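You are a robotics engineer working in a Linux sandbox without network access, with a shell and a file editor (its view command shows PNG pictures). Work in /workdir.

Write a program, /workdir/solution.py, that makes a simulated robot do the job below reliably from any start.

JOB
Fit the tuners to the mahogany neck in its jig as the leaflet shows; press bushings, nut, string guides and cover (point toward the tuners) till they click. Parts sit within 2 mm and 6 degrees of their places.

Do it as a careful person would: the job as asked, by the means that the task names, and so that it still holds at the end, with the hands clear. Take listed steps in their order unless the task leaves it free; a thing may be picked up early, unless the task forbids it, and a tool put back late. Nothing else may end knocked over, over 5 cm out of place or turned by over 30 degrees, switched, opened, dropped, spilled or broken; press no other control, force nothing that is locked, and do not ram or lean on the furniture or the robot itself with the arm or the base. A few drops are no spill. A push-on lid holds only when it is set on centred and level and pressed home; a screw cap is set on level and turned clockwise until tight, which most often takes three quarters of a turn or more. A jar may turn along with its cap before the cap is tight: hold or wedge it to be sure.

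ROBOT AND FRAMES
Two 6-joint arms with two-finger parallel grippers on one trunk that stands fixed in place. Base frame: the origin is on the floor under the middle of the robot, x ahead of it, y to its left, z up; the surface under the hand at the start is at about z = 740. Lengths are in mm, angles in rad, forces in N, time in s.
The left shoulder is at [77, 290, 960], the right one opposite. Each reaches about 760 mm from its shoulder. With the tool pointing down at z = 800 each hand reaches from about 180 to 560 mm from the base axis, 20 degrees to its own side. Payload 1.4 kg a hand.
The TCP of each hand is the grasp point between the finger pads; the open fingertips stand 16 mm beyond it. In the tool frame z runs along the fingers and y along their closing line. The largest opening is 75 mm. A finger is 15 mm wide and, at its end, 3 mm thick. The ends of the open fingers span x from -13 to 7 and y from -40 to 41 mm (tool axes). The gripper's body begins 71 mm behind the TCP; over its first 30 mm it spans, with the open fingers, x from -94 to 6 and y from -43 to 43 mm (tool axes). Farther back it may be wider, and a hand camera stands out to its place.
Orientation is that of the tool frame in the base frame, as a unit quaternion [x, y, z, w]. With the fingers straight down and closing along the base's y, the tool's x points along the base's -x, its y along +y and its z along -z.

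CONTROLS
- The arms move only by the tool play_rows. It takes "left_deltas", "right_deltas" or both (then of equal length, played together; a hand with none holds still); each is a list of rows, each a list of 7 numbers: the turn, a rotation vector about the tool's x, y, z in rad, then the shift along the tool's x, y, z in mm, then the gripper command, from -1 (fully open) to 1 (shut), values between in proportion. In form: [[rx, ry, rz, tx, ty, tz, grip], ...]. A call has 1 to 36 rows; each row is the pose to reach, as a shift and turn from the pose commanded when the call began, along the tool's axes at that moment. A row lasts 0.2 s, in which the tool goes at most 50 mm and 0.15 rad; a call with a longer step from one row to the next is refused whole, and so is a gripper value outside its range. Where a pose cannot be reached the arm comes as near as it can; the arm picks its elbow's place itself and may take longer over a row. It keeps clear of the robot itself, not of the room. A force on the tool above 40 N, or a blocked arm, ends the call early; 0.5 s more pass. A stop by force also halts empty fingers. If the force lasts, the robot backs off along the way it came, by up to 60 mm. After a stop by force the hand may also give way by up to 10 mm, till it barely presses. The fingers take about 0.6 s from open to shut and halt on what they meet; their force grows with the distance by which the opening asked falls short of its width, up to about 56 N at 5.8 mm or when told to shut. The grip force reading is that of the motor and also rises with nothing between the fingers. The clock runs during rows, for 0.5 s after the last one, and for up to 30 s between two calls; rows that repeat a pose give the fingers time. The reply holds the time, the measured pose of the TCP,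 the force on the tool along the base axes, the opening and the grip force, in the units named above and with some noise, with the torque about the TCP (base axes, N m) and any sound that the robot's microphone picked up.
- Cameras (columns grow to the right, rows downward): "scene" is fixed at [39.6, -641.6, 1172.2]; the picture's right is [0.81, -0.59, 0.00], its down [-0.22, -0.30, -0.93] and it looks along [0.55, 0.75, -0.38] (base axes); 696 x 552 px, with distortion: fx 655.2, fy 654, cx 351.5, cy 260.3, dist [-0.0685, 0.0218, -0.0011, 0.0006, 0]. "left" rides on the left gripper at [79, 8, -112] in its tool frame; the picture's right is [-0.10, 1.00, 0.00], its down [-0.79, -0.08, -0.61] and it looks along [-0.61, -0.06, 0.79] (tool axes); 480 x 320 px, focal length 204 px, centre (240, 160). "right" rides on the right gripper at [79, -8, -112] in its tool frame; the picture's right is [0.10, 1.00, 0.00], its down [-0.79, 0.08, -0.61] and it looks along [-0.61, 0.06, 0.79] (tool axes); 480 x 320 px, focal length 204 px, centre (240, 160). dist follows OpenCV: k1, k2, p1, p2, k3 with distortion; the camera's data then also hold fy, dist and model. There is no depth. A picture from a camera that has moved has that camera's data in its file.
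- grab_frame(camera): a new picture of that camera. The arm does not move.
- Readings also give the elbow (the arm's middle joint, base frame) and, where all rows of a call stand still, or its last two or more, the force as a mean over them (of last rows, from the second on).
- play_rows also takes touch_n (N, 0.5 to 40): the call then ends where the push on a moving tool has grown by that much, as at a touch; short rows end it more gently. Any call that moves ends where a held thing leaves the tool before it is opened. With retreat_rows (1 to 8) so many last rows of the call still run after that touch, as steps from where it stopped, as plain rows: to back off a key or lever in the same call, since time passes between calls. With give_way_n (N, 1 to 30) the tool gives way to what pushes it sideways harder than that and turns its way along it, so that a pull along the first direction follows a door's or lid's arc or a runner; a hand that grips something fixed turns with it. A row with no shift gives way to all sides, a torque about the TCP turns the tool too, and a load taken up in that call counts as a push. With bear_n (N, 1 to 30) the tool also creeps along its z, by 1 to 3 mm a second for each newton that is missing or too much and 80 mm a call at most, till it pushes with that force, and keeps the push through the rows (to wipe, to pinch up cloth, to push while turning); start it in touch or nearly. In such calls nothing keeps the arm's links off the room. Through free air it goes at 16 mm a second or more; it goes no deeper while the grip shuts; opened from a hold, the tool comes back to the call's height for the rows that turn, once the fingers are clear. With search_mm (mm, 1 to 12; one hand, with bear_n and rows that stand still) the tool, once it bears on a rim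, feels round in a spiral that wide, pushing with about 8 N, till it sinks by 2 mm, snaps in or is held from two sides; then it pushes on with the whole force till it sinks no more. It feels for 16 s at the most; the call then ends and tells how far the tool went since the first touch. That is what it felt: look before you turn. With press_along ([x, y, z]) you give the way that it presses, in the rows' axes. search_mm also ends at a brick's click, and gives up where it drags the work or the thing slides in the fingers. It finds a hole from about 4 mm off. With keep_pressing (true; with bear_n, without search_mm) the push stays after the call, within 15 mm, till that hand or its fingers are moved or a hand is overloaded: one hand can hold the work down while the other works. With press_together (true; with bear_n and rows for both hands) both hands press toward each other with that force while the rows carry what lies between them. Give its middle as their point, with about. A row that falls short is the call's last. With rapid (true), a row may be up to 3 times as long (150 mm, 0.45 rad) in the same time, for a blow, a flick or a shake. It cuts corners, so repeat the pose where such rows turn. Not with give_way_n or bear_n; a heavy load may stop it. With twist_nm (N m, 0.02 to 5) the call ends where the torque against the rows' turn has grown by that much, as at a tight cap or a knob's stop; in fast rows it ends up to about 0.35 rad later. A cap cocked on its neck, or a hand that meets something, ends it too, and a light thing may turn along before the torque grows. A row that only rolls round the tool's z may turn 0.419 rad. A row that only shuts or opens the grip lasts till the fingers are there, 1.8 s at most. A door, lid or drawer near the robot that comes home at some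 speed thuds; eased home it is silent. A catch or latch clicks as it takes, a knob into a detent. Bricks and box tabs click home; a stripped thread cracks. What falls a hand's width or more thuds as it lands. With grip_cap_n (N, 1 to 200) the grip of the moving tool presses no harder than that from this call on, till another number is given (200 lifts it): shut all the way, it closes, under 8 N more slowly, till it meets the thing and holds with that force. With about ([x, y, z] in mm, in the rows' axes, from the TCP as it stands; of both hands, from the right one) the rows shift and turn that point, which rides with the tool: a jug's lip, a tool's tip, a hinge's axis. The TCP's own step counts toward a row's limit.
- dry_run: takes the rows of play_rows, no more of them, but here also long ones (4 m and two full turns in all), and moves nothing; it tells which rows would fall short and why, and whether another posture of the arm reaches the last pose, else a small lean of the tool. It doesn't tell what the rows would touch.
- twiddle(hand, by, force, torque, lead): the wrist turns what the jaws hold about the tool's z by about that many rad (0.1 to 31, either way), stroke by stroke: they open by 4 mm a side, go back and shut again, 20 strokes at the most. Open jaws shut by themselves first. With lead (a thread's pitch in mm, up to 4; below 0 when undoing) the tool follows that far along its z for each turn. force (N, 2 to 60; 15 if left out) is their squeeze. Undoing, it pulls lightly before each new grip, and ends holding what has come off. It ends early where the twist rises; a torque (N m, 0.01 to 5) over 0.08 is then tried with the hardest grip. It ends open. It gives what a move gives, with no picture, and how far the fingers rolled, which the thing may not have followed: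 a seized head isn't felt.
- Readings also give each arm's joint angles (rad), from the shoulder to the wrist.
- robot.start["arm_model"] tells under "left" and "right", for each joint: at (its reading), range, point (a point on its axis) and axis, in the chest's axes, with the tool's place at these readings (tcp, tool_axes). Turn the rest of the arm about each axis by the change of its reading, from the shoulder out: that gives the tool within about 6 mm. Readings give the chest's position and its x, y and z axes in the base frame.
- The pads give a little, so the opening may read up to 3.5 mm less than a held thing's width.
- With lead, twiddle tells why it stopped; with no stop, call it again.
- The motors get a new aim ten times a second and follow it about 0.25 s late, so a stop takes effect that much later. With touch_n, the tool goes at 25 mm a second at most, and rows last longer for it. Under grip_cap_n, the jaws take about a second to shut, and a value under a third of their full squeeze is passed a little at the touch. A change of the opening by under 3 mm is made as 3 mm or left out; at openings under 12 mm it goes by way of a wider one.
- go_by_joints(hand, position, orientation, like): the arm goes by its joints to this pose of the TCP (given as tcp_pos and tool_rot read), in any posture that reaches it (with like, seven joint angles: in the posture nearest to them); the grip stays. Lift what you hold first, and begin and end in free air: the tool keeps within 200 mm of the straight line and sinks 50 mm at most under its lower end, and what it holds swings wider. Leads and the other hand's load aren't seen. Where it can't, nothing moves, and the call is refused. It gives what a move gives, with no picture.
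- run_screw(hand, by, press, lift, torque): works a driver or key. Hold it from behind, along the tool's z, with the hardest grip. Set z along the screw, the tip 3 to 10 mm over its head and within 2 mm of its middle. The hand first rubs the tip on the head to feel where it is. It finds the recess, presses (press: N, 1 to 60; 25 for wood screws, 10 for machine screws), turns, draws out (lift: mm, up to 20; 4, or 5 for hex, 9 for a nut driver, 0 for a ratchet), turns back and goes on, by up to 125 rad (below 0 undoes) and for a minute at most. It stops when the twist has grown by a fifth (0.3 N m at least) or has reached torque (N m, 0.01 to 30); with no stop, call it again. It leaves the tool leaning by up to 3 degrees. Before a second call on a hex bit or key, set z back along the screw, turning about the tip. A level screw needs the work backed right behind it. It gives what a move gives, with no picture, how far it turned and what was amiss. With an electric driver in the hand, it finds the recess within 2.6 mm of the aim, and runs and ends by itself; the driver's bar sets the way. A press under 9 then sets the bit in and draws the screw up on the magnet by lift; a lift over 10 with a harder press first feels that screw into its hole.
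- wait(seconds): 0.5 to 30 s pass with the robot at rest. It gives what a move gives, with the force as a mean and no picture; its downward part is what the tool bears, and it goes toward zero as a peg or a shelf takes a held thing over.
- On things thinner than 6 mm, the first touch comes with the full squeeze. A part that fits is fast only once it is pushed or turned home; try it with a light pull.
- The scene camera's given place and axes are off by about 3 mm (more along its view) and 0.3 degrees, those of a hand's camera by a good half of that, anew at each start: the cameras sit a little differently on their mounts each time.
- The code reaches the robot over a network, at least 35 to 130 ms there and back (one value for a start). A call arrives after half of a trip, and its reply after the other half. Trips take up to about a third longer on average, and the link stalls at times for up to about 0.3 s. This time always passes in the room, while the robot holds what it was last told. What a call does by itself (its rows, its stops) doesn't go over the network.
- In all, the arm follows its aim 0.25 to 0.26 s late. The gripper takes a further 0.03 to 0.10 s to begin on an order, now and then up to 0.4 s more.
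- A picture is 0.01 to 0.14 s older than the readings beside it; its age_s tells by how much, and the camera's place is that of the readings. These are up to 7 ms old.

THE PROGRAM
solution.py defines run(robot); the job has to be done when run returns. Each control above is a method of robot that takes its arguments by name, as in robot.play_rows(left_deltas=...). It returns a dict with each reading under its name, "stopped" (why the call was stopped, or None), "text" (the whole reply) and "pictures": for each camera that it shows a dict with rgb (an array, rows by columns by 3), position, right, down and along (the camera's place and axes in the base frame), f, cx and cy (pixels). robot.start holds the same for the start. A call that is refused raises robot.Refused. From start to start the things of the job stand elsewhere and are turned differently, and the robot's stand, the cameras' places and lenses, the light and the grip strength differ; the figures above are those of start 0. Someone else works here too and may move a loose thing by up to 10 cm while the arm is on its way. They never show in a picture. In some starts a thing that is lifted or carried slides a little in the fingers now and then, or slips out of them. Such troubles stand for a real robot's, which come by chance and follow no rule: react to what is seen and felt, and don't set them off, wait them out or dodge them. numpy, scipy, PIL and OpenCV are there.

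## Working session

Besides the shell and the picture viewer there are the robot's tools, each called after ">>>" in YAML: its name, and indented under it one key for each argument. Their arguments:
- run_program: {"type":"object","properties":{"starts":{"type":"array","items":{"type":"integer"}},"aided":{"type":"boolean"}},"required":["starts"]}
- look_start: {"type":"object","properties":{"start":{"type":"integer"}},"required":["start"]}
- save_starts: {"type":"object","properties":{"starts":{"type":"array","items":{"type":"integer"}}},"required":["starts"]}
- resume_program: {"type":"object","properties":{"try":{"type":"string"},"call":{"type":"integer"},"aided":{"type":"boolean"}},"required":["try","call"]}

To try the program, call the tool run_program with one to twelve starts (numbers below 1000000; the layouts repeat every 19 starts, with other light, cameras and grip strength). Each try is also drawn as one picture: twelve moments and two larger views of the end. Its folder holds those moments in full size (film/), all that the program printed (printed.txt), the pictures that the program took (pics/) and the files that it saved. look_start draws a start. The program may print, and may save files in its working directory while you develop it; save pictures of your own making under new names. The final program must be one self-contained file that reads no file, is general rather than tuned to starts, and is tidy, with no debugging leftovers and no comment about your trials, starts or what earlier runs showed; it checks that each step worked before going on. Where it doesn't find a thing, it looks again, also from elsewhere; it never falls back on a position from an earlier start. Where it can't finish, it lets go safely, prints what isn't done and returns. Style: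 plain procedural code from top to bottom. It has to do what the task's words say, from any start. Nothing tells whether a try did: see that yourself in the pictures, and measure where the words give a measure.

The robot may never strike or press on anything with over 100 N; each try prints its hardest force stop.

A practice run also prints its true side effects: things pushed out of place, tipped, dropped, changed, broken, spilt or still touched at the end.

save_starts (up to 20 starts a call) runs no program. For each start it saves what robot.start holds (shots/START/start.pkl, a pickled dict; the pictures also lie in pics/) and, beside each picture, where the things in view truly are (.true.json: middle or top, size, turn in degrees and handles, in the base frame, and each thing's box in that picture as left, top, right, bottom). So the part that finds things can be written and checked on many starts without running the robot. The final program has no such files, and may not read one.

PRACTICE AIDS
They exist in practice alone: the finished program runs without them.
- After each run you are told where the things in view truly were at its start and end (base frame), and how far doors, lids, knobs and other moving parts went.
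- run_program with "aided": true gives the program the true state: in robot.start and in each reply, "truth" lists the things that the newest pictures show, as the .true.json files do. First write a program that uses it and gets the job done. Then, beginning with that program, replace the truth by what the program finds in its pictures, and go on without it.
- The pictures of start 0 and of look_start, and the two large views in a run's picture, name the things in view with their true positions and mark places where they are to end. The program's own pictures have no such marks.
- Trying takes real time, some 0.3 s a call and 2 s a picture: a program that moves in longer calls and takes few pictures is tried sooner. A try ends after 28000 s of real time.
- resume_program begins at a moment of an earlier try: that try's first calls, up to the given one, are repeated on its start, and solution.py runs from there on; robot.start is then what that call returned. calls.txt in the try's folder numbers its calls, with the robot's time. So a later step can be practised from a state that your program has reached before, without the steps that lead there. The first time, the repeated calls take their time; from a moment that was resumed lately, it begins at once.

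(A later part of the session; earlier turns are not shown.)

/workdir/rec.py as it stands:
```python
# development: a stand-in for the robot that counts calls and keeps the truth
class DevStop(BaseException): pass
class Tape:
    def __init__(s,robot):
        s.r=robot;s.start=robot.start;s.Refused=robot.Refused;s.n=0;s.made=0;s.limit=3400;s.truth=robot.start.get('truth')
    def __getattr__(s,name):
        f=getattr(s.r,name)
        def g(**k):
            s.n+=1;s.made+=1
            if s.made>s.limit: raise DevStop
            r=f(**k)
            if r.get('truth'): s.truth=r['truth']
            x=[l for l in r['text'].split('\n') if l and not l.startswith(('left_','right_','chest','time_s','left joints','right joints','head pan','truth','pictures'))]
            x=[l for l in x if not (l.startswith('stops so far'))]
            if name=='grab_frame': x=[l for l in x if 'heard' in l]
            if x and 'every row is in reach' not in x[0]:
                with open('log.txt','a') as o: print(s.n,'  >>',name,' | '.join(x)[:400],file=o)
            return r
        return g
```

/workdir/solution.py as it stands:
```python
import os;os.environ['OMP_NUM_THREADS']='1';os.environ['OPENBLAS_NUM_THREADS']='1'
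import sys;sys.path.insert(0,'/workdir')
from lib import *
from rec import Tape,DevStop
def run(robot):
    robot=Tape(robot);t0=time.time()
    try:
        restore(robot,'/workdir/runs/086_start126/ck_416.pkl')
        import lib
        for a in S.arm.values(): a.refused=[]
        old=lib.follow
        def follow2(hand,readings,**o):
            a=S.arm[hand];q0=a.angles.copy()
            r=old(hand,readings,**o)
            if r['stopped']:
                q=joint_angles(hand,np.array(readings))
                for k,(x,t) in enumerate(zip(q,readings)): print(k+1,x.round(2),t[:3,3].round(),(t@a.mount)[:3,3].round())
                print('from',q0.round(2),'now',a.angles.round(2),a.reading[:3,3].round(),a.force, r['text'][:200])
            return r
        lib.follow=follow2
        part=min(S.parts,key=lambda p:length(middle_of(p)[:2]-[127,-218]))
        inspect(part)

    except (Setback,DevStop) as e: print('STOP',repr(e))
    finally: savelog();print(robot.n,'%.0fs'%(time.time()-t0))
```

```bash
cd /workdir && cat build.py && python build.py && wc -l solution.py && ls src && wc -l src/*
```

```text
# builds the self-contained solution.py from src/
import glob,re,ast,sys
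text=''.join(open(f).read() for f in sorted(glob.glob('/workdir/src/*.py')))
text=text.replace("def run(robot):\n    begin(robot)\n    work()\n\n\ndef work():\n","def run(robot):\n    begin(robot)\n").replace("STEPS[S.done:]:\n            accomplish","STEPS:\n            accomplish")
lines=text.split('\n');drop=set()
for n in ast.walk(ast.parse(text)):
    if isinstance(n,ast.Expr) and isinstance(n.value,ast.Call) and getattr(n.value.func,'id','') in('note','checkpoint'):
        if re.search(r'\blook\(',ast.unparse(n)): print('side effect in note:',ast.unparse(n)[:90])
        drop|=set(range(n.lineno-1,n.end_lineno))
text='\n'.join(l for i,l in enumerate(lines) if i not in drop)
text=re.sub(r'\n{4,}','\n\n\n',text)
tree=ast.parse(text)
for f in ast.walk(tree):
    if isinstance(f,ast.FunctionDef):
        st={n.id for n in ast.walk(f) if isinstance(n,ast.Name) and isinstance(n.ctx,ast.Store)};ld={n.id for n in ast.walk(f) if isinstance(n,ast.Name) and isinstance(n.ctx,ast.Load)}
        if st-ld-{'_'}: print('unused in',f.name,st-ld-{'_'})
        if {a.arg for a in f.args.args}-ld: print('unused arg',f.name,{a.arg for a in f.args.args}-ld)
used={n.id for n in ast.walk(tree) if isinstance(n,ast.Name) and isinstance(n.ctx,ast.Load)}
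top={n.name for n in tree.body if isinstance(n,(ast.FunctionDef,ast.ClassDef))}|{t.id for n in tree.body if isinstance(n,ast.Assign) for g in n.targets for t in ast.walk(g) if isinstance(t,ast.Name)}
print('unused top:',top-used-{'run'})
import builtins
defined=top|{n.id for n in ast.walk(tree) if isinstance(n,ast.Name) and isinstance(n.ctx,ast.Store)}|{a.arg for n in ast.walk(tree) if isinstance(n,ast.arguments) for a in n.args+[x for x in (n.vararg,n.kwarg) if x]}|{n.name for n in ast.walk(tree) if isinstance(n,(ast.FunctionDef,ast.ExceptHandler))}|set(dir(builtins))|{'np','cv2','Rotation'}
print('undefined:',used-defined)
open(sys.argv[1] if len(sys.argv)>1 else '/workdir/solution.py','w').write(text);print(text.count('\n'),'lines')
unused top: set()
undefined: set()
2868 lines
2868 solution.py
a_base.py
b_views.py
c_bench.py
d_parts.py
e_motion.py
f_survey.py
g_plan.py
h_handle.py
i_job.py
j_neck.py
k_fit.py
z_run.py
   231 src/a_base.py
   155 src/b_views.py
   203 src/c_bench.py
   482 src/d_parts.py
   340 src/e_motion.py
   188 src/f_survey.py
   313 src/g_plan.py
   479 src/h_handle.py
    47 src/i_job.py
   219 src/j_neck.py
   133 src/k_fit.py
   117 src/z_run.py
  2907 total
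```

>>> run_program:
  starts: [1000,1001,1002,1003,1004,1005]

```text
start 1000: the program ran to its end; ended at 2294 s after 1812 calls; force stops 0; side effects: none; picture: runs/091_start1000/film.png
truly, at the start (base frame, mm): mahogany neck middle [665.0, 224.0, 777.0], turned -90.0 degrees; bass side tuner middle [446.0, -208.0, 767.0], turned -90.0 degrees; bass side tuner middle [524.0, -192.0, 767.0], turned 110.0 degrees; bass side tuner middle [672.0, -152.0, 765.0], turned 37.0 degrees; treble side tuner middle [390.0, -263.0, 762.0], turned 78.0 degrees; treble side tuner middle [488.0, -277.0, 767.0], turned -41.0 degrees; treble side tuner middle [673.0, -221.0, 767.0], turned -41.0 degrees; tuner bushing middle [400.0, 191.0, 753.0], turned -18.0 degrees; tuner bushing middle [417.0, 253.0, 753.0], turned 31.0 degrees; tuner bushing middle [431.0, 2.0, 753.0], turned 59.0 degrees; tuner bushing middle [412.0, 31.0, 753.0], turned -90.0 degrees; tuner bushing middle [376.0, 153.0, 744.0], turned 12.0 degrees; tuner bushing middle [382.0, 241.0, 746.0], turned 76.0 degrees; bone nut middle [424.0, 404.0, 751.0], turned -8.0 degrees; truss rod cover middle [412.0, 339.0, 754.0], turned -90.0 degrees; string guide middle [444.0, 81.0, 744.0], turned -159.0 degrees
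truly, at the end (base frame, mm): mahogany neck middle [542.0, 221.0, 783.0], turned -90.0 degrees; treble side tuner middle [507.0, -19.0, 777.0], turned 90.0 degrees; treble side tuner middle [507.0, 21.0, 777.0], turned 90.0 degrees; treble side tuner middle [507.0, -59.0, 777.0], turned 90.0 degrees; bone nut middle [542.0, 88.0, 795.0], turned -90.0 degrees; truss rod cover middle [543.0, 57.0, 783.0], turned -90.0 degrees; string guide middle [524.0, 54.0, 786.0], turned 137.0 degrees; fittings board middle [411.0, 168.0, 748.0], turned -90.0 degrees; neck jig middle [542.0, 222.0, 755.0], turned -90.0 degrees
bushing 3: the bushing isn't where it was
the nut: the nut has slid in the fingers
All parts are fitted.

start 1001: the program ran to its end; ended at 1869 s after 1535 calls; force stops 0; side effects: none; picture: runs/091_start1001/film.png
truly, at the start (base frame, mm): mahogany neck middle [652.0, 197.0, 777.0], turned -90.0 degrees; bass side tuner middle [416.0, -144.0, 767.0], turned -177.0 degrees; bass side tuner middle [518.0, -119.0, 763.0], turned -105.0 degrees; bass side tuner middle [715.0, -213.0, 758.0], turned -129.0 degrees; treble side tuner middle [418.0, -244.0, 767.0], turned -4.0 degrees; treble side tuner middle [475.0, -265.0, 767.0], turned 119.0 degrees; treble side tuner middle [590.0, -299.0, 760.0], turned -122.0 degrees; tuner bushing middle [414.0, 40.0, 753.0], turned -144.0 degrees; tuner bushing middle [410.0, 159.0, 753.0], turned 79.0 degrees; tuner bushing middle [442.0, -56.0, 746.0], turned -7.0 degrees; tuner bushing middle [376.0, 234.0, 744.0], turned 63.0 degrees; tuner bushing middle [382.0, -34.0, 746.0], turned -33.0 degrees; tuner bushing middle [448.0, 162.0, 744.0], turned -123.0 degrees; bone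 nut middle [412.0, 405.0, 754.0], turned -90.0 degrees; truss rod cover middle [412.0, 339.0, 754.0], turned -90.0 degrees; string guide middle [466.0, 223.0, 744.0], turned 170.0 degrees
truly, at the end (base frame, mm): mahogany neck middle [543.0, 221.0, 783.0], turned -90.0 degrees; bass side tuner middle [578.0, -19.0, 777.0], turned -89.0 degrees; bass side tuner middle [578.0, -59.0, 777.0], turned -90.0 degrees; bass side tuner middle [578.0, 21.0, 777.0], turned -89.0 degrees; treble side tuner middle [507.0, -19.0, 777.0], turned 89.0 degrees; treble side tuner middle [507.0, -59.0, 777.0], turned 90.0 degrees; treble side tuner middle [507.0, 21.0, 777.0], turned 90.0 degrees; tuner bushing middle [564.0, -56.0, 783.0], turned 156.0 degrees; tuner bushing middle [522.0, -16.0, 783.0], turned 151.0 degrees; tuner bushing middle [522.0, 24.0, 783.0], turned 29.0 degrees; tuner bushing middle [564.0, 24.0, 783.0], turned 36.0 degrees; tuner bushing middle [522.0, -56.0, 783.0], turned -130.0 degrees; tuner bushing middle [564.0, -16.0, 783.0], turned -146.0 degrees; bone nut middle [543.0, 88.0, 795.0], turned -90.0 degrees; truss rod cover middle [543.0, 57.0, 783.0], turned -89.0 degrees; string guide middle [524.0, 54.0, 786.0], turned 122.0 degrees
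bushing 6: the bushing has slid in the fingers
All parts are fitted.

start 1002: the program ran to its end; ended at 2811 s after 2062 calls; force stops 0; side effects: none; picture: runs/091_start1002/film.png
truly, at the start (base frame, mm): mahogany neck middle [685.0, 228.0, 777.0], turned -88.0 degrees; bass side tuner middle [421.0, -139.0, 767.0], turned 98.0 degrees; bass side tuner middle [548.0, -166.0, 767.0], turned -95.0 degrees; bass side tuner middle [603.0, -153.0, 767.0], turned -8.0 degrees; treble side tuner middle [410.0, -220.0, 769.0], turned -72.0 degrees; treble side tuner middle [501.0, -232.0, 767.0], turned -65.0 degrees; treble side tuner middle [591.0, -287.0, 769.0], turned -12.0 degrees; tuner bushing middle [376.0, 195.0, 744.0], turned -12.0 degrees; tuner bushing middle [447.0, 52.0, 744.0], turned 114.0 degrees; tuner bushing middle [390.0, 118.0, 753.0], turned -1.0 degrees; tuner bushing middle [412.0, 31.0, 753.0], turned -90.0 degrees; tuner bushing middle [399.0, -53.0, 753.0], turned -85.0 degrees; tuner bushing middle [446.0, -26.0, 744.0], turned 76.0 degrees; bone nut middle [384.0, 378.0, 750.0], turned -180.0 degrees; truss rod cover middle [430.0, 368.0, 754.0], turned -81.0 degrees; string guide middle [423.0, 132.0, 753.0], turned 151.0 degrees
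truly, at the end (base frame, mm): mahogany neck middle [543.0, 221.0, 783.0], turned -90.0 degrees; bass side tuner middle [578.0, 21.0, 777.0], turned -90.0 degrees; bass side tuner middle [578.0, -59.0, 777.0], turned -90.0 degrees; bass side tuner middle [578.0, -19.0, 777.0], turned -90.0 degrees; treble side tuner middle [507.0, -19.0, 777.0], turned 90.0 degrees; treble side tuner middle [506.0, -59.0, 777.0], turned 90.0 degrees; treble side tuner middle [507.0, 21.0, 777.0], turned 90.0 degrees; tuner bushing middle [564.0, -16.0, 783.0], turned -46.0 degrees; tuner bushing middle [564.0, 24.0, 783.0], turned 169.0 degrees; tuner bushing middle [522.0, -56.0, 783.0], turned -14.0 degrees; tuner bushing middle [564.0, -56.0, 783.0], turned -91.0 degrees; tuner bushing middle [522.0, 24.0, 783.0], turned -150.0 degrees; tuner bushing middle [522.0, -16.0, 783.0], turned 120.0 degrees; bone nut middle [543.0, 88.0, 795.0], turned -90.0 degrees; truss rod cover middle [543.0, 57.0, 783.0], turned -90.0 degrees; fittings board middle [412.0, 170.0, 748.0], turned -90.0 degrees
the neck: the neck doesn't lie true
bushing 1: the bushing has slid in the fingers
bushing 1: the bushing has slid in the fingers
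bushing 1: the bushing has slid in the fingers
bushing 5: the bushing has slid in the fingers
All parts are fitted.

start 1003: the program ran to its end; ended at 2012 s after 1577 calls; force stops 0; side effects: none; picture: runs/091_start1003/film.png
truly, at the start (base frame, mm): mahogany neck middle [513.0, 46.0, 777.0], turned -89.0 degrees; bass side tuner middle [317.0, -320.0, 767.0], turned -92.0 degrees; bass side tuner middle [401.0, -283.0, 767.0], turned 81.0 degrees; bass side tuner middle [440.0, -346.0, 767.0], turned -152.0 degrees; treble side tuner middle [319.0, -390.0, 767.0], turned -130.0 degrees; treble side tuner middle [416.0, -436.0, 767.0], turned -139.0 degrees; treble side tuner middle [492.0, -423.0, 767.0], turned 143.0 degrees; tuner bushing middle [253.0, 147.0, 753.0], turned -3.0 degrees; tuner bushing middle [230.0, -42.0, 744.0], turned -52.0 degrees; tuner bushing middle [264.0, 17.0, 753.0], turned 9.0 degrees; tuner bushing middle [280.0, -183.0, 753.0], turned 16.0 degrees; tuner bushing middle [297.0, -96.0, 744.0], turned -36.0 degrees; tuner bushing middle [227.0, -251.0, 744.0], turned 110.0 degrees; bone nut middle [296.0, 144.0, 749.0], turned 0.0 degrees; truss rod cover middle [262.0, 189.0, 754.0], turned -90.0 degrees; string guide middle [267.0, 89.0, 753.0], turned 84.0 degrees
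truly, at the end (base frame, mm): mahogany neck middle [394.0, 71.0, 783.0], turned -90.0 degrees; bass side tuner middle [429.0, -130.0, 777.0], turned -90.0 degrees; bass side tuner middle [429.0, -210.0, 777.0], turned -90.0 degrees; bass side tuner middle [428.0, -170.0, 777.0], turned -90.0 degrees; treble side tuner middle [357.0, -209.0, 777.0], turned 90.0 degrees; treble side tuner middle [357.0, -169.0, 777.0], turned 90.0 degrees; treble side tuner middle [357.0, -130.0, 777.0], turned 90.0 degrees; tuner bushing middle [372.0, -126.0, 783.0], turned -19.0 degrees; tuner bushing middle [372.0, -166.0, 783.0], turned 79.0 degrees; tuner bushing middle [414.0, -126.0, 783.0], turned -4.0 degrees; tuner bushing middle [414.0, -206.0, 783.0], turned -134.0 degrees; tuner bushing middle [372.0, -206.0, 783.0], turned -103.0 degrees; tuner bushing middle [414.0, -166.0, 783.0], turned -46.0 degrees; bone nut middle [393.0, -63.0, 795.0], turned 90.0 degrees; truss rod cover middle [393.0, -93.0, 783.0], turned -91.0 degrees; string guide middle [412.0, -96.0, 786.0], turned -178.0 degrees
bushing 4: the bushing doesn't sit in its place
string guide 1: the guide has slid in the fingers
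All parts are fitted.

start 1004: the program ran to its end; ended at 2361 s after 1844 calls; force stops 0; side effects: none; picture: runs/091_start1004/film.png
truly, at the start (base frame, mm): mahogany neck middle [678.0, 182.0, 777.0], turned -93.0 degrees; bass side tuner middle [411.0, -188.0, 767.0], turned 64.0 degrees; bass side tuner middle [569.0, -349.0, 762.0], turned -172.0 degrees; bass side tuner middle [681.0, -189.0, 764.0], turned 85.0 degrees; treble side tuner middle [464.0, -252.0, 767.0], turned -172.0 degrees; treble side tuner middle [575.0, -276.0, 767.0], turned 33.0 degrees; treble side tuner middle [470.0, -322.0, 767.0], turned 147.0 degrees; tuner bushing middle [404.0, 154.0, 753.0], turned -156.0 degrees; tuner bushing middle [402.0, -94.0, 753.0], turned 113.0 degrees; tuner bushing middle [390.0, -132.0, 753.0], turned 45.0 degrees; tuner bushing middle [447.0, 127.0, 744.0], turned 81.0 degrees; tuner bushing middle [442.0, -25.0, 747.0], turned -113.0 degrees; tuner bushing middle [444.0, -74.0, 744.0], turned -151.0 degrees; bone nut middle [412.0, 340.0, 751.0], turned -64.0 degrees; truss rod cover middle [366.0, 291.0, 745.0], turned -89.0 degrees; string guide middle [452.0, 265.0, 744.0], turned 141.0 degrees
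truly, at the end (base frame, mm): mahogany neck middle [543.0, 171.0, 783.0], turned -90.0 degrees; bass side tuner middle [578.0, -109.0, 777.0], turned -90.0 degrees; bass side tuner middle [578.0, -69.0, 777.0], turned -90.0 degrees; bass side tuner middle [578.0, -29.0, 777.0], turned -90.0 degrees; treble side tuner middle [507.0, -110.0, 777.0], turned 90.0 degrees; treble side tuner middle [507.0, -70.0, 777.0], turned 90.0 degrees; treble side tuner middle [507.0, -30.0, 777.0], turned 90.0 degrees; tuner bushing middle [564.0, -27.0, 783.0], turned 179.0 degrees; tuner bushing middle [522.0, -107.0, 783.0], turned -90.0 degrees; tuner bushing middle [564.0, -67.0, 783.0], turned -16.0 degrees; tuner bushing middle [522.0, -67.0, 783.0], turned 50.0 degrees; tuner bushing middle [522.0, -27.0, 783.0], turned -169.0 degrees; tuner bushing middle [564.0, -107.0, 783.0], turned -124.0 degrees; bone nut middle [542.0, 37.0, 795.0], turned -90.0 degrees; truss rod cover middle [543.0, 6.0, 783.0], turned -90.0 degrees; string guide middle [562.0, 3.0, 786.0], turned 151.0 degrees
string guide 2: the guide doesn't sit in its place
All parts are fitted.

start 1005: the program ran to its end; ended at 2320 s after 1733 calls; force stops 0; side effects: none; picture: runs/091_start1005/film.png
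truly, at the start (base frame, mm): mahogany neck middle [559.0, 180.0, 777.0], turned -91.0 degrees; bass side tuner middle [374.0, -231.0, 767.0], turned -157.0 degrees; bass side tuner middle [471.0, -278.0, 767.0], turned 7.0 degrees; bass side tuner middle [614.0, -216.0, 758.0], turned -48.0 degrees; treble side tuner middle [327.0, -366.0, 753.0], turned 75.0 degrees; treble side tuner middle [417.0, -313.0, 767.0], turned -178.0 degrees; treble side tuner middle [591.0, -284.0, 762.0], turned -45.0 degrees; tuner bushing middle [296.0, 135.0, 753.0], turned -125.0 degrees; tuner bushing middle [346.0, 216.0, 744.0], turned -10.0 degrees; tuner bushing middle [327.0, 12.0, 753.0], turned -87.0 degrees; tuner bushing middle [321.0, 76.0, 753.0], turned -39.0 degrees; tuner bushing middle [293.0, -150.0, 744.0], turned 24.0 degrees; tuner bushing middle [301.0, -41.0, 753.0], turned 163.0 degrees; bone nut middle [282.0, 372.0, 749.0], turned 180.0 degrees; truss rod cover middle [294.0, 225.0, 754.0], turned -87.0 degrees; string guide middle [351.0, 105.0, 748.0], turned -4.0 degrees
truly, at the end (base frame, mm): mahogany neck middle [443.0, 172.0, 783.0], turned -90.0 degrees; bass side tuner middle [479.0, -109.0, 777.0], turned -90.0 degrees; bass side tuner middle [479.0, -29.0, 777.0], turned -90.0 degrees; bass side tuner middle [479.0, -69.0, 777.0], turned -90.0 degrees; treble side tuner middle [407.0, -109.0, 777.0], turned 90.0 degrees; treble side tuner middle [407.0, -69.0, 777.0], turned 90.0 degrees; tuner bushing middle [422.0, -105.0, 783.0], turned -121.0 degrees; tuner bushing middle [464.0, -105.0, 783.0], turned -168.0 degrees; tuner board middle [445.0, -255.0, 744.0], turned -90.0 degrees; neck jig middle [442.0, 172.0, 755.0], turned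 -90.0 degrees; fittings board middle [312.0, 120.0, 748.0], turned -90.0 degrees
a tuner: the near tuner isn't in the fingers as it should be
string guide 2: the guide has slid in the fingers
string guide 2: the guide doesn't sit in its place
All parts are fitted.
```

View /workdir/runs/091_start1000/film.png

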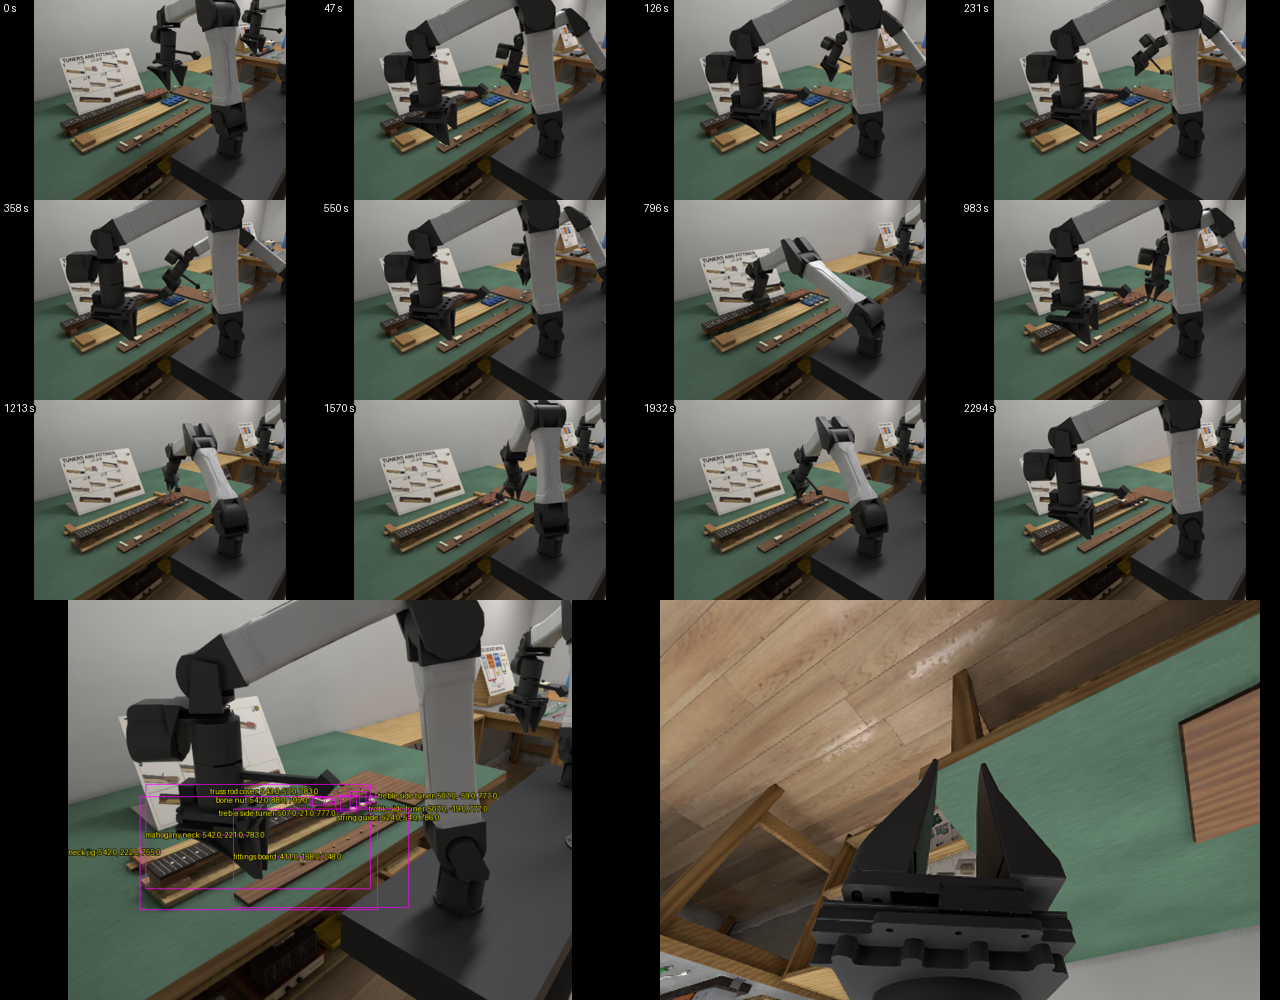

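```bash
cd /workdir && ls runs/091_start1000 runs/091_start1000/film && ls runs/091_start1000/pics | tail -8 && cat runs/091_start1000/printed.txt
```

```text
runs/091_start1000:
calls.txt
film
film.png
pics
printed.txt
solution.py

runs/091_start1000/film:
00_0s.png
01_47s.png
02_126s.png
03_231s.png
04_358s.png
05_550s.png
06_796s.png
07_983s.png
08_1213s.png
09_1570s.png
10_1932s.png
11_2294s.png
985_right.json
985_right.png
989_left.json
989_left.png
993_left.json
993_left.png
998_left.json
998_left.png
bushing 3: the bushing isn't where it was
the nut: the nut has slid in the fingers
All parts are fitted.
```

```bash
cd /workdir && for s in 1000 1001 1002 1003 1004 1005; do ls runs/091_start$s/pics | grep png | sort -n | tail -4 | tr '\n' ' '; ls runs/091_start$s/pics | wc -l; done; cat src/z_run.py; cat src/k_fit.py; df -h /workdir | tail -1
```

```text
1863_left.png 1868_left.png 1873_left.png 1879_right.png 464
1581_left.png 1587_left.png 1592_left.png 1598_right.png 370
2116_left.png 2122_left.png 2127_left.png 2133_right.png 518
1624_right.png 1629_right.png 1635_left.png 1640_left.png 414
1896_left.png 1901_left.png 1907_right.png 1912_right.png 456
1784_left.png 1789_left.png 1795_right.png 1801_right.png 444


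# ---------------------------------------------------------------- the job

def lay_down(hand):
    """Lowers whatever is between the fingers until it touches, and lets go of it."""
    arm = S.arm[hand]
    arm.held, arm.load = None, 0.0
    glide(hand, shifted(tool_pose(hand), (TABLE + 12 - tool_pose(hand)[2, 3]) * Z), 5, touch_n=12)
    set_fingers(hand, arm.width + 25)


def free_hands():
    """Leaves both hands open and up, setting down what they still hold."""
    for hand, arm in S.arm.items():
        if arm.held and arm.held.kind == "neck":
            put_neck_down()
        elif arm.held:
            rise(hand)
            set_aside(hand)
        if arm.load:
            bear(hand, 0.0)
        if arm.grip > 0.9 and arm.width > 20:
            lay_down(hand)
        elif arm.grip > 0.6:
            set_fingers(hand, 22)
        rise(hand)


def see_jig():
    """Finds the jig again, which may have been dragged a little; what stands in it has gone along."""
    before = S.body["jig"]
    for _ in range(3):
        known = S.body["jig"]
        disturb("jig", [0, 0, 0.02, 6, 6, 0], 240 * Y, ["neck"] if neck_is_on_posts() else [])
        views = overview(apply(known, np.outer([-50, 30, 490], Y))[:, :2], 250, 30.0)
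        if neck_is_on_posts() and sum(view.neck_matches for view in views) < 60:
            seat = inverse(S.body["neck"]) @ S.body["jig"]
            see_neck()
            if abs(S.body["neck"][2, 3] - NECK_LEVEL) < 2:
                S.body["jig"] = S.body["neck"] @ seat
        note("jig", moved=twist_between(known, S.body["jig"]))
        if length(twist_between(known, S.body["jig"])[3:]) < 3:
            break
    for part in S.parts:
        if part.fitted or part.lodged:
            part.frame = S.body["jig"] @ inverse(before) @ part.frame


def accomplish(task, step, *details):
    """Takes a step of the job, and takes it afresh after each setback."""
    outer = S.setbacks
    for S.setbacks in range(14):
        try:
            free_hands()
            if S.setbacks and S.neck_known:
                see_jig()
            if S.missed_at is not None:
                spot, S.missed_at = S.missed_at, None
                search_round(spot)
            step(*details)
            S.setbacks = outer
            for arm in S.arm.values():
                arm.refused = []
            return
        except (Setback, S.robot.Refused) as trouble:
            print(f"{task}: {trouble}")
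            note("setback", trouble=str(trouble))
    raise Defeat


def check_neck():
    """Sets the neck straight again if the pressing has shifted it."""
    see_neck()
    note("final", off=list(neck_offsets(neck_goal())))
    if not neck_is_down(1.8):
        mount_neck()


def withdraw():
    """Takes the hands away from the work; what can't be set down in good order is lowered until it touches."""
    for hand, arm in S.arm.items():
        try:
            free_hands()
        except (Setback, S.robot.Refused):
            pass
        try:
            if arm.held:
                lay_down(hand)
            park(hand)
        except (Setback, S.robot.Refused) as trouble:
            print(f"The {hand} hand stays where it is: {trouble}")


# The steps in the leaflet's order: name, function, and the function's arguments.
STEPS = [("finding the things", survey), ("the tuners", seat_tuners), ("the neck", mount_neck),
         *((f"bushing {k + 1}", fit_part, "bushing", (x, y, 8.1)) for k, (x, y) in enumerate(POSTS)),
         ("the nut", fit_part, "nut", (0, 103.55, 20.3)), ("the cover", fit_part, "cover", (0, 74, 7.9)),
         *((f"string guide {k + 1}", fit_part, "guide", (x, y, 7.6)) for k, (x, y) in enumerate(GUIDE_HOLES)),
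         ("the last check of the neck", check_neck)]


def run(robot):
    begin(robot)
    work()


def work():
    try:
        for step in STEPS[S.done:]:
            accomplish(*step)
            S.done += 1
            checkpoint(step[0])
        print("All parts are fitted.")
    except Defeat:
        print("Not done:", ", ".join(step[0] for step in STEPS[S.done:]))
    withdraw()


# ---------------------------------------------------------------- the push fits

def note_neck_in_place():
    """Drops the landmarks that the neck now hides, and takes the tuners to stand in its holes."""
    S.marks = S.marks[(S.marks[:, 16] != list(BODY_STATE).index("jig")) | (S.marks[:, 2] <= 760)]
    for part in S.parts:
        if part.fitted:
            x, y = min(POSTS, key=lambda post: length(part.frame[:2, 3] - on_neck(*post, 0)[:2, 3]))
            part.frame[:2, 3] = on_neck(x, y, 0)[:2, 3]
    S.clicks = 0


def on_neck(x, y, z):
    return S.body["neck"] @ pose(position=(x, y, z))


# For each push fit: how far above home the part first meets its place, how far above home it is let go
# (0 if it is pressed home while held), the height of the face to press on, and the fingers' opening for that.
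FITS = {"bushing": Record(rim=18.2, release=4.5, face=9.0, opening=9.0),
        "nut": Record(rim=5.7, release=0.0, face=9.5, opening=0.0),
        "cover": Record(rim=6.1, release=2.2, face=8.9, opening=0.0),
        "guide": Record(rim=6.4, release=0.0, face=15.7, opening=0.0)}
RIDGE = 2.9  # so far above home the nut stands on the ridge before its slot
FORCES = (14, 20, 25, 29, 33)


def press_home(part):
    """Presses on a part that stands in its place, with the hand turned otherwise than in earlier attempts."""
    fit, local = FITS[part.kind], inverse(S.body["neck"]) @ part.frame
    map_obstacles(*(each for each in S.parts if length(each.frame[:2, 3] - part.frame[:2, 3]) < 5))
    tools, tips = pressing_poses((part.frame @ [0, 0, fit.face, 1])[:3], (0, *range(10, 41, 5)))
    costs = {hand: pose_cost(hand, tools, fit.opening, 0) - 0.5 * (hand == S.active) for hand in HANDS}
    for hand, tool in part.failed:
        costs[hand] += 1.5 * np.exp(-(length(tools[:, :3, 0] - tool[:3, 0]) / 0.6) ** 2)
    hand = min(HANDS, key=lambda each: costs[each].min())
    if costs[hand].min() == np.inf:
        raise Setback(f"no hand can press on the {part.kind}")
    tool, edge = tools[costs[hand].argmin()], tips[costs[hand].argmin()]
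    part.failed.append((hand, tool))
    note("pressplan", hand=hand, cost=costs[hand].min(), yaw=costs[hand].argmin() // 8 * 10, pitch=costs[hand].argmin() % 8 * 5 + 5)
    S.arm[hand].grip = 1 - 25 / 37.5
    travel(hand, shifted(tool, 24 * Z))
    set_fingers(hand, fit.opening)
    settle(hand, shifted(tool, 12 * Z), 1.5, 2, 3, edge, pace=5)
    look(hand)
    tool = shifted(tool, (S.body["neck"] @ local - part.frame)[:3, 3])
    for _ in range(3):
        settle(hand, shifted(tool, 3.5 * Z), 0.7, 1.5, 4, edge)
        settle(hand, tool, 0, 0, 1, edge)
        if length(miss_of(hand, tool, edge)[:2]) < 1.1:
            break
    note("touch", part=part, miss=miss_of(hand, tool, edge))
    press(hand, edge, FORCES)
    glide(hand, shifted(tool, 22 * Z), 6)
    set_fingers(hand, 25)
    jolt()


def jolt():
    """Allows that a press has shifted the neck and the jig a little."""
    for name in ("neck", "jig"):
        disturb(name, [0, 0, 0.001, 0.4, 0.4, 0], 240 * Y)


def slide_into_slot(hand, goal):
    """Lands the held nut on the ridge, slides it against the end of the fingerboard and presses, until it clicks or has sunk in."""
    along = S.body["neck"][:3, 1]
    for tap in range(12):
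        aim = twisted(goal, np.r_[0, 0, 0.5 * DEG * np.sqrt(tap) * np.sin(2.4 * tap), 0, 0, 0])
        if tap and tap % 3 == 0:
            bring(hand, shifted(goal, (RIDGE + 9) * Z - 2.3 * along), 2, 2, 2)
            see_held(hand)
        bring(hand, shifted(aim, (RIDGE + 2) * Z - 2.3 * along), 0.8, 1.0, 4)
        landed = bear_down(hand, shifted(aim, -2.3 * along), RIDGE - 3)[2]
        for push, drop in ((2.5, -0.3), (3.5, 1), (1, 3)):
            off = bear_down(hand, shifted(aim, push * along), landed - drop) + push * along
            note("slide", landed=landed, off=off, swing=twist_between(goal, tool_pose(hand) @ S.arm[hand].held.frame)[:3] / DEG)
        if off[2] < landed + 1.2 and S.clicks < 1:
            note("inhand", part=Record(kind="nut", frame=tool_pose(hand) @ S.arm[hand].held.frame))
            press_held(hand, FORCES[:2])
        if S.clicks > 0 or (off[2] < min(landed - 1.6, RIDGE - 1) and off @ along > -1.2):
            return
    raise Setback("the nut won't go into its slot")


def insert(kind, place):
    """Brings a loose part to its place on the neck and lets it go there, pressed home if the grip allows."""
    fit = FITS[kind]
    hand = fetch(kind, shifted(on_neck(*place), fit.release * Z))
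    goal = hold_over(hand, equal_goals(kind, shifted(on_neck(*place), fit.release * Z)), fit.rim - fit.release + 7)
    goal = pose(goal[:3, :3], on_neck(*place)[:3, 3])
    if kind == "nut":
        slide_into_slot(hand, goal)
    else:
        lower_into(hand, goal, fit.rim, fit.release)
    if not fit.release and S.clicks < 1:
        note("inhand", part=Record(kind=kind, frame=tool_pose(hand) @ S.arm[hand].held.frame))
        press_held(hand, FORCES)
    jolt()
    return let_go(hand)


def fit_part(kind, place):
    """Puts a part in its place on the neck and presses it until it clicks.

    A part that has clicked is fast in the neck and is not touched again.
    """
    if S.clicks < 1:
        part = found_in_place(kind, on_neck(*place), 3.5) or insert(kind, place)
    for attempt in range(6):
        if S.clicks < 1 and attempt % 2 == 0 and not confirm(part, on_neck(*place), 3.0, 2.2, -1.5, 4.5, 13 * DEG):
            if attempt or part.lodged:
                raise Setback(f"the {kind} doesn't sit in its place")
            part.frame = pose(part.frame[:3, :3], on_neck(*place)[:3, 3] + Z)
        if S.clicks < 1:
            part.fitted = False
            press_home(part)
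    if S.clicks < 1:
        part.lodged, part.failed = True, []
        raise Setback(f"the {kind} doesn't click")
    part = enter(kind, on_neck(*place))
    part.fitted = True
    drop_covered_marks(part)
    S.clicks = 0


def drop_covered_marks(part):
    """Drops the neck's landmarks under a fitted part."""
    hull = apply(inverse(S.body["neck"]) @ part.frame, S.shapes[part.kind].hull)[:, :2]
    covered = np.all((S.marks[:, :2] > hull.min(0) - 1.5) & (S.marks[:, :2] < hull.max(0) + 1.5), 1)
    S.marks = S.marks[~(covered & (S.marks[:, 16] == list(BODY_STATE).index("neck")))]
/dev/vda        252G   17G   65G  21% /
```

```bash
cd /workdir && cat > fin.py <<'E'
# montage of the last pictures of runs: python fin.py RUNNO [n]
import sys,glob,os,cv2,numpy as np
n=int(sys.argv[2]) if len(sys.argv)>2 else 4
rows=[]
runs=sorted(glob.glob(f'runs/{sys.argv[1]}_start*'))
if len(sys.argv)>3: runs=[r for r in runs if r.split('start')[1] in sys.argv[3].split(',')]
for r in runs:
    fs=sorted(glob.glob(r+'/pics/*.png'),key=lambda f:int(os.path.basename(f).split('_')[0]))
    fs=[f for f in fs if 'scene' not in f][-n:]
    ims=[]
    for f in fs:
        im=cv2.imread(f);im=np.clip(im*(110/max(im.mean(),40)),0,255).astype('uint8')
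        cv2.putText(im,r.split('start')[1]+' '+os.path.basename(f),(4,14),0,0.5,(0,255,255),1);ims.append(im)
    rows.append(np.hstack(ims))
cv2.imwrite('v/a.png',np.vstack(rows))
E
python fin.py 091 4
```

```text
(no output)
```

View /workdir/v/a.png

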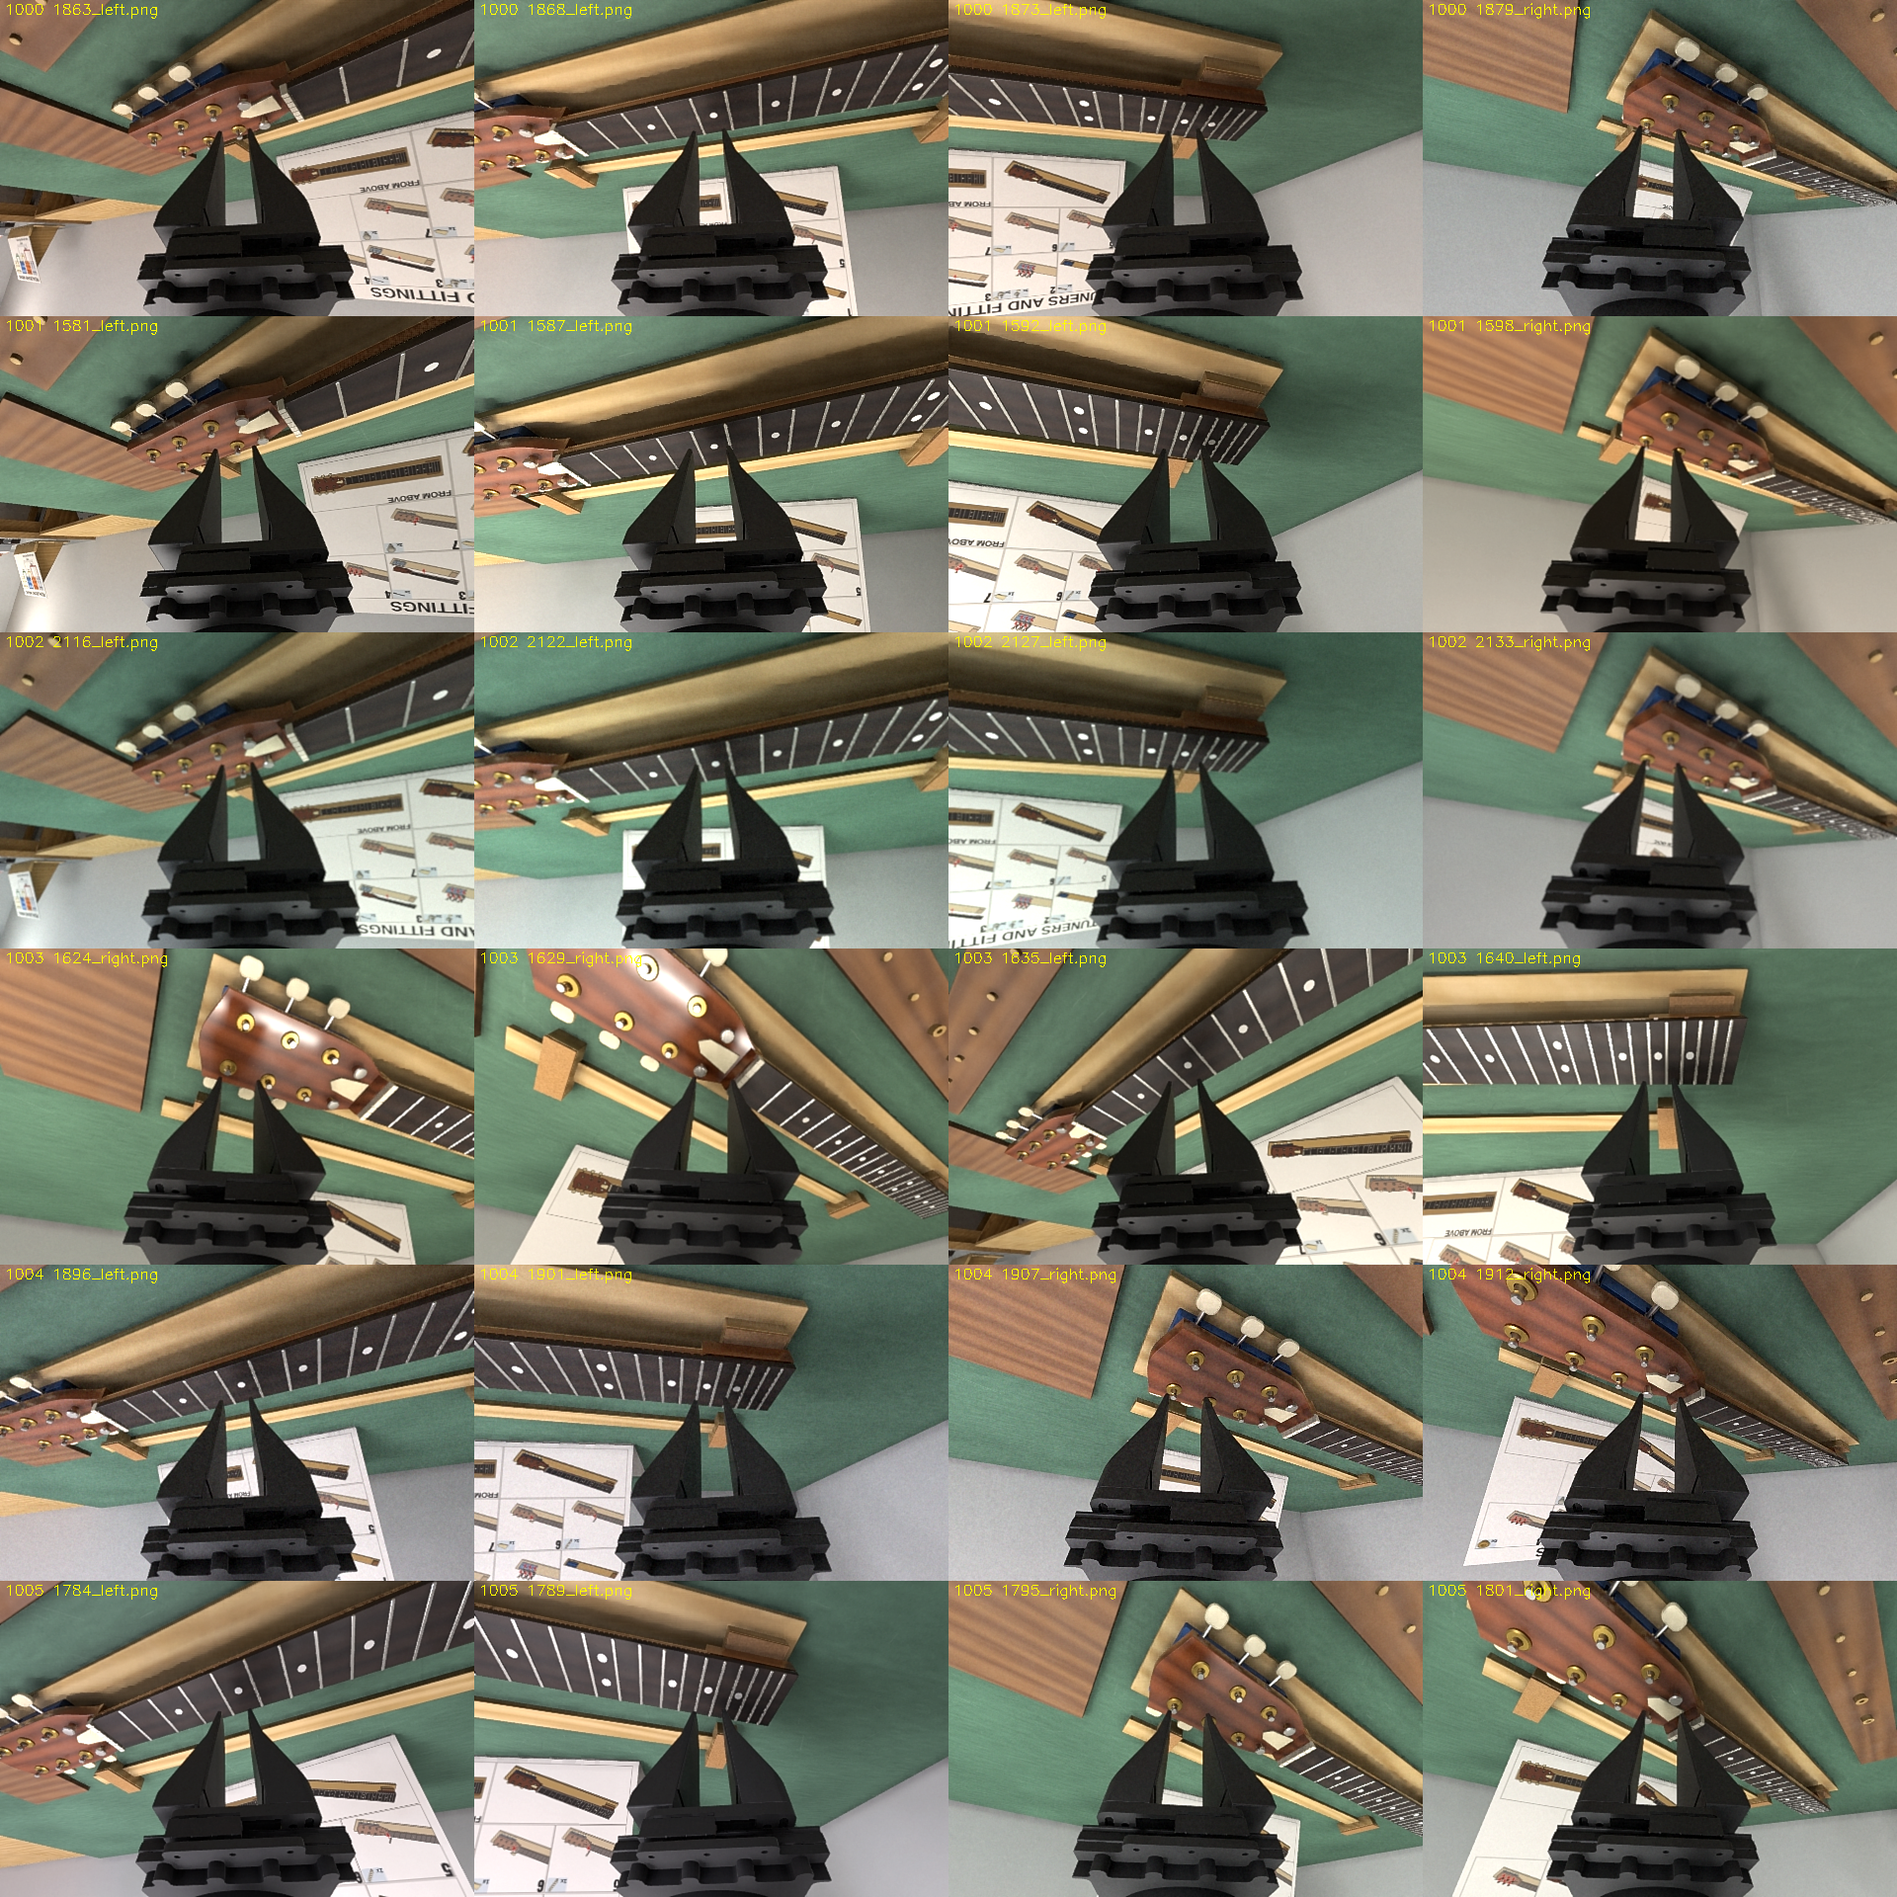

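```bash
cd /workdir && head -5 runs/091_start1000/calls.txt | cut -c1-250; grep -ci click runs/091_start100*/calls.txt; python - <<'E'
import cv2,numpy as np
sel=[('1000','1863_left',(220,115)),('1001','1581_left',(220,115)),('1002','2116_left',(230,120)),('1003','1629_right',(170,70)),('1004','1912_right',(150,80)),('1005','1801_right',(170,70))]
ims=[]
for s,f,(x,y) in sel:
    im=cv2.imread(f'runs/091_start{s}/pics/{f}.png');im=np.clip(im*(110/max(im.mean(),40)),0,255).astype('uint8')
    y=max(y,80);c=im[y-80:y+80,x-120:x+120];c=cv2.resize(c,None,fx=2.5,fy=2.5,interpolation=cv2.INTER_CUBIC);cv2.putText(c,s,(4,18),0,0.6,(0,255,255),1);ims.append(c)
cv2.imwrite('v/a.png',np.vstack([np.hstack(ims[:3]),np.hstack(ims[3:])]))
E
```

```text
1 7.6 s play_rows
2 10.9 s play_rows
3 11.0 s grab_frame
4 12.2 s play_rows
5 12.3 s grab_frame
runs/091_start1000/calls.txt:0
runs/091_start1001/calls.txt:0
runs/091_start1002/calls.txt:0
runs/091_start1003/calls.txt:0
runs/091_start1004/calls.txt:0
runs/091_start1005/calls.txt:0
```

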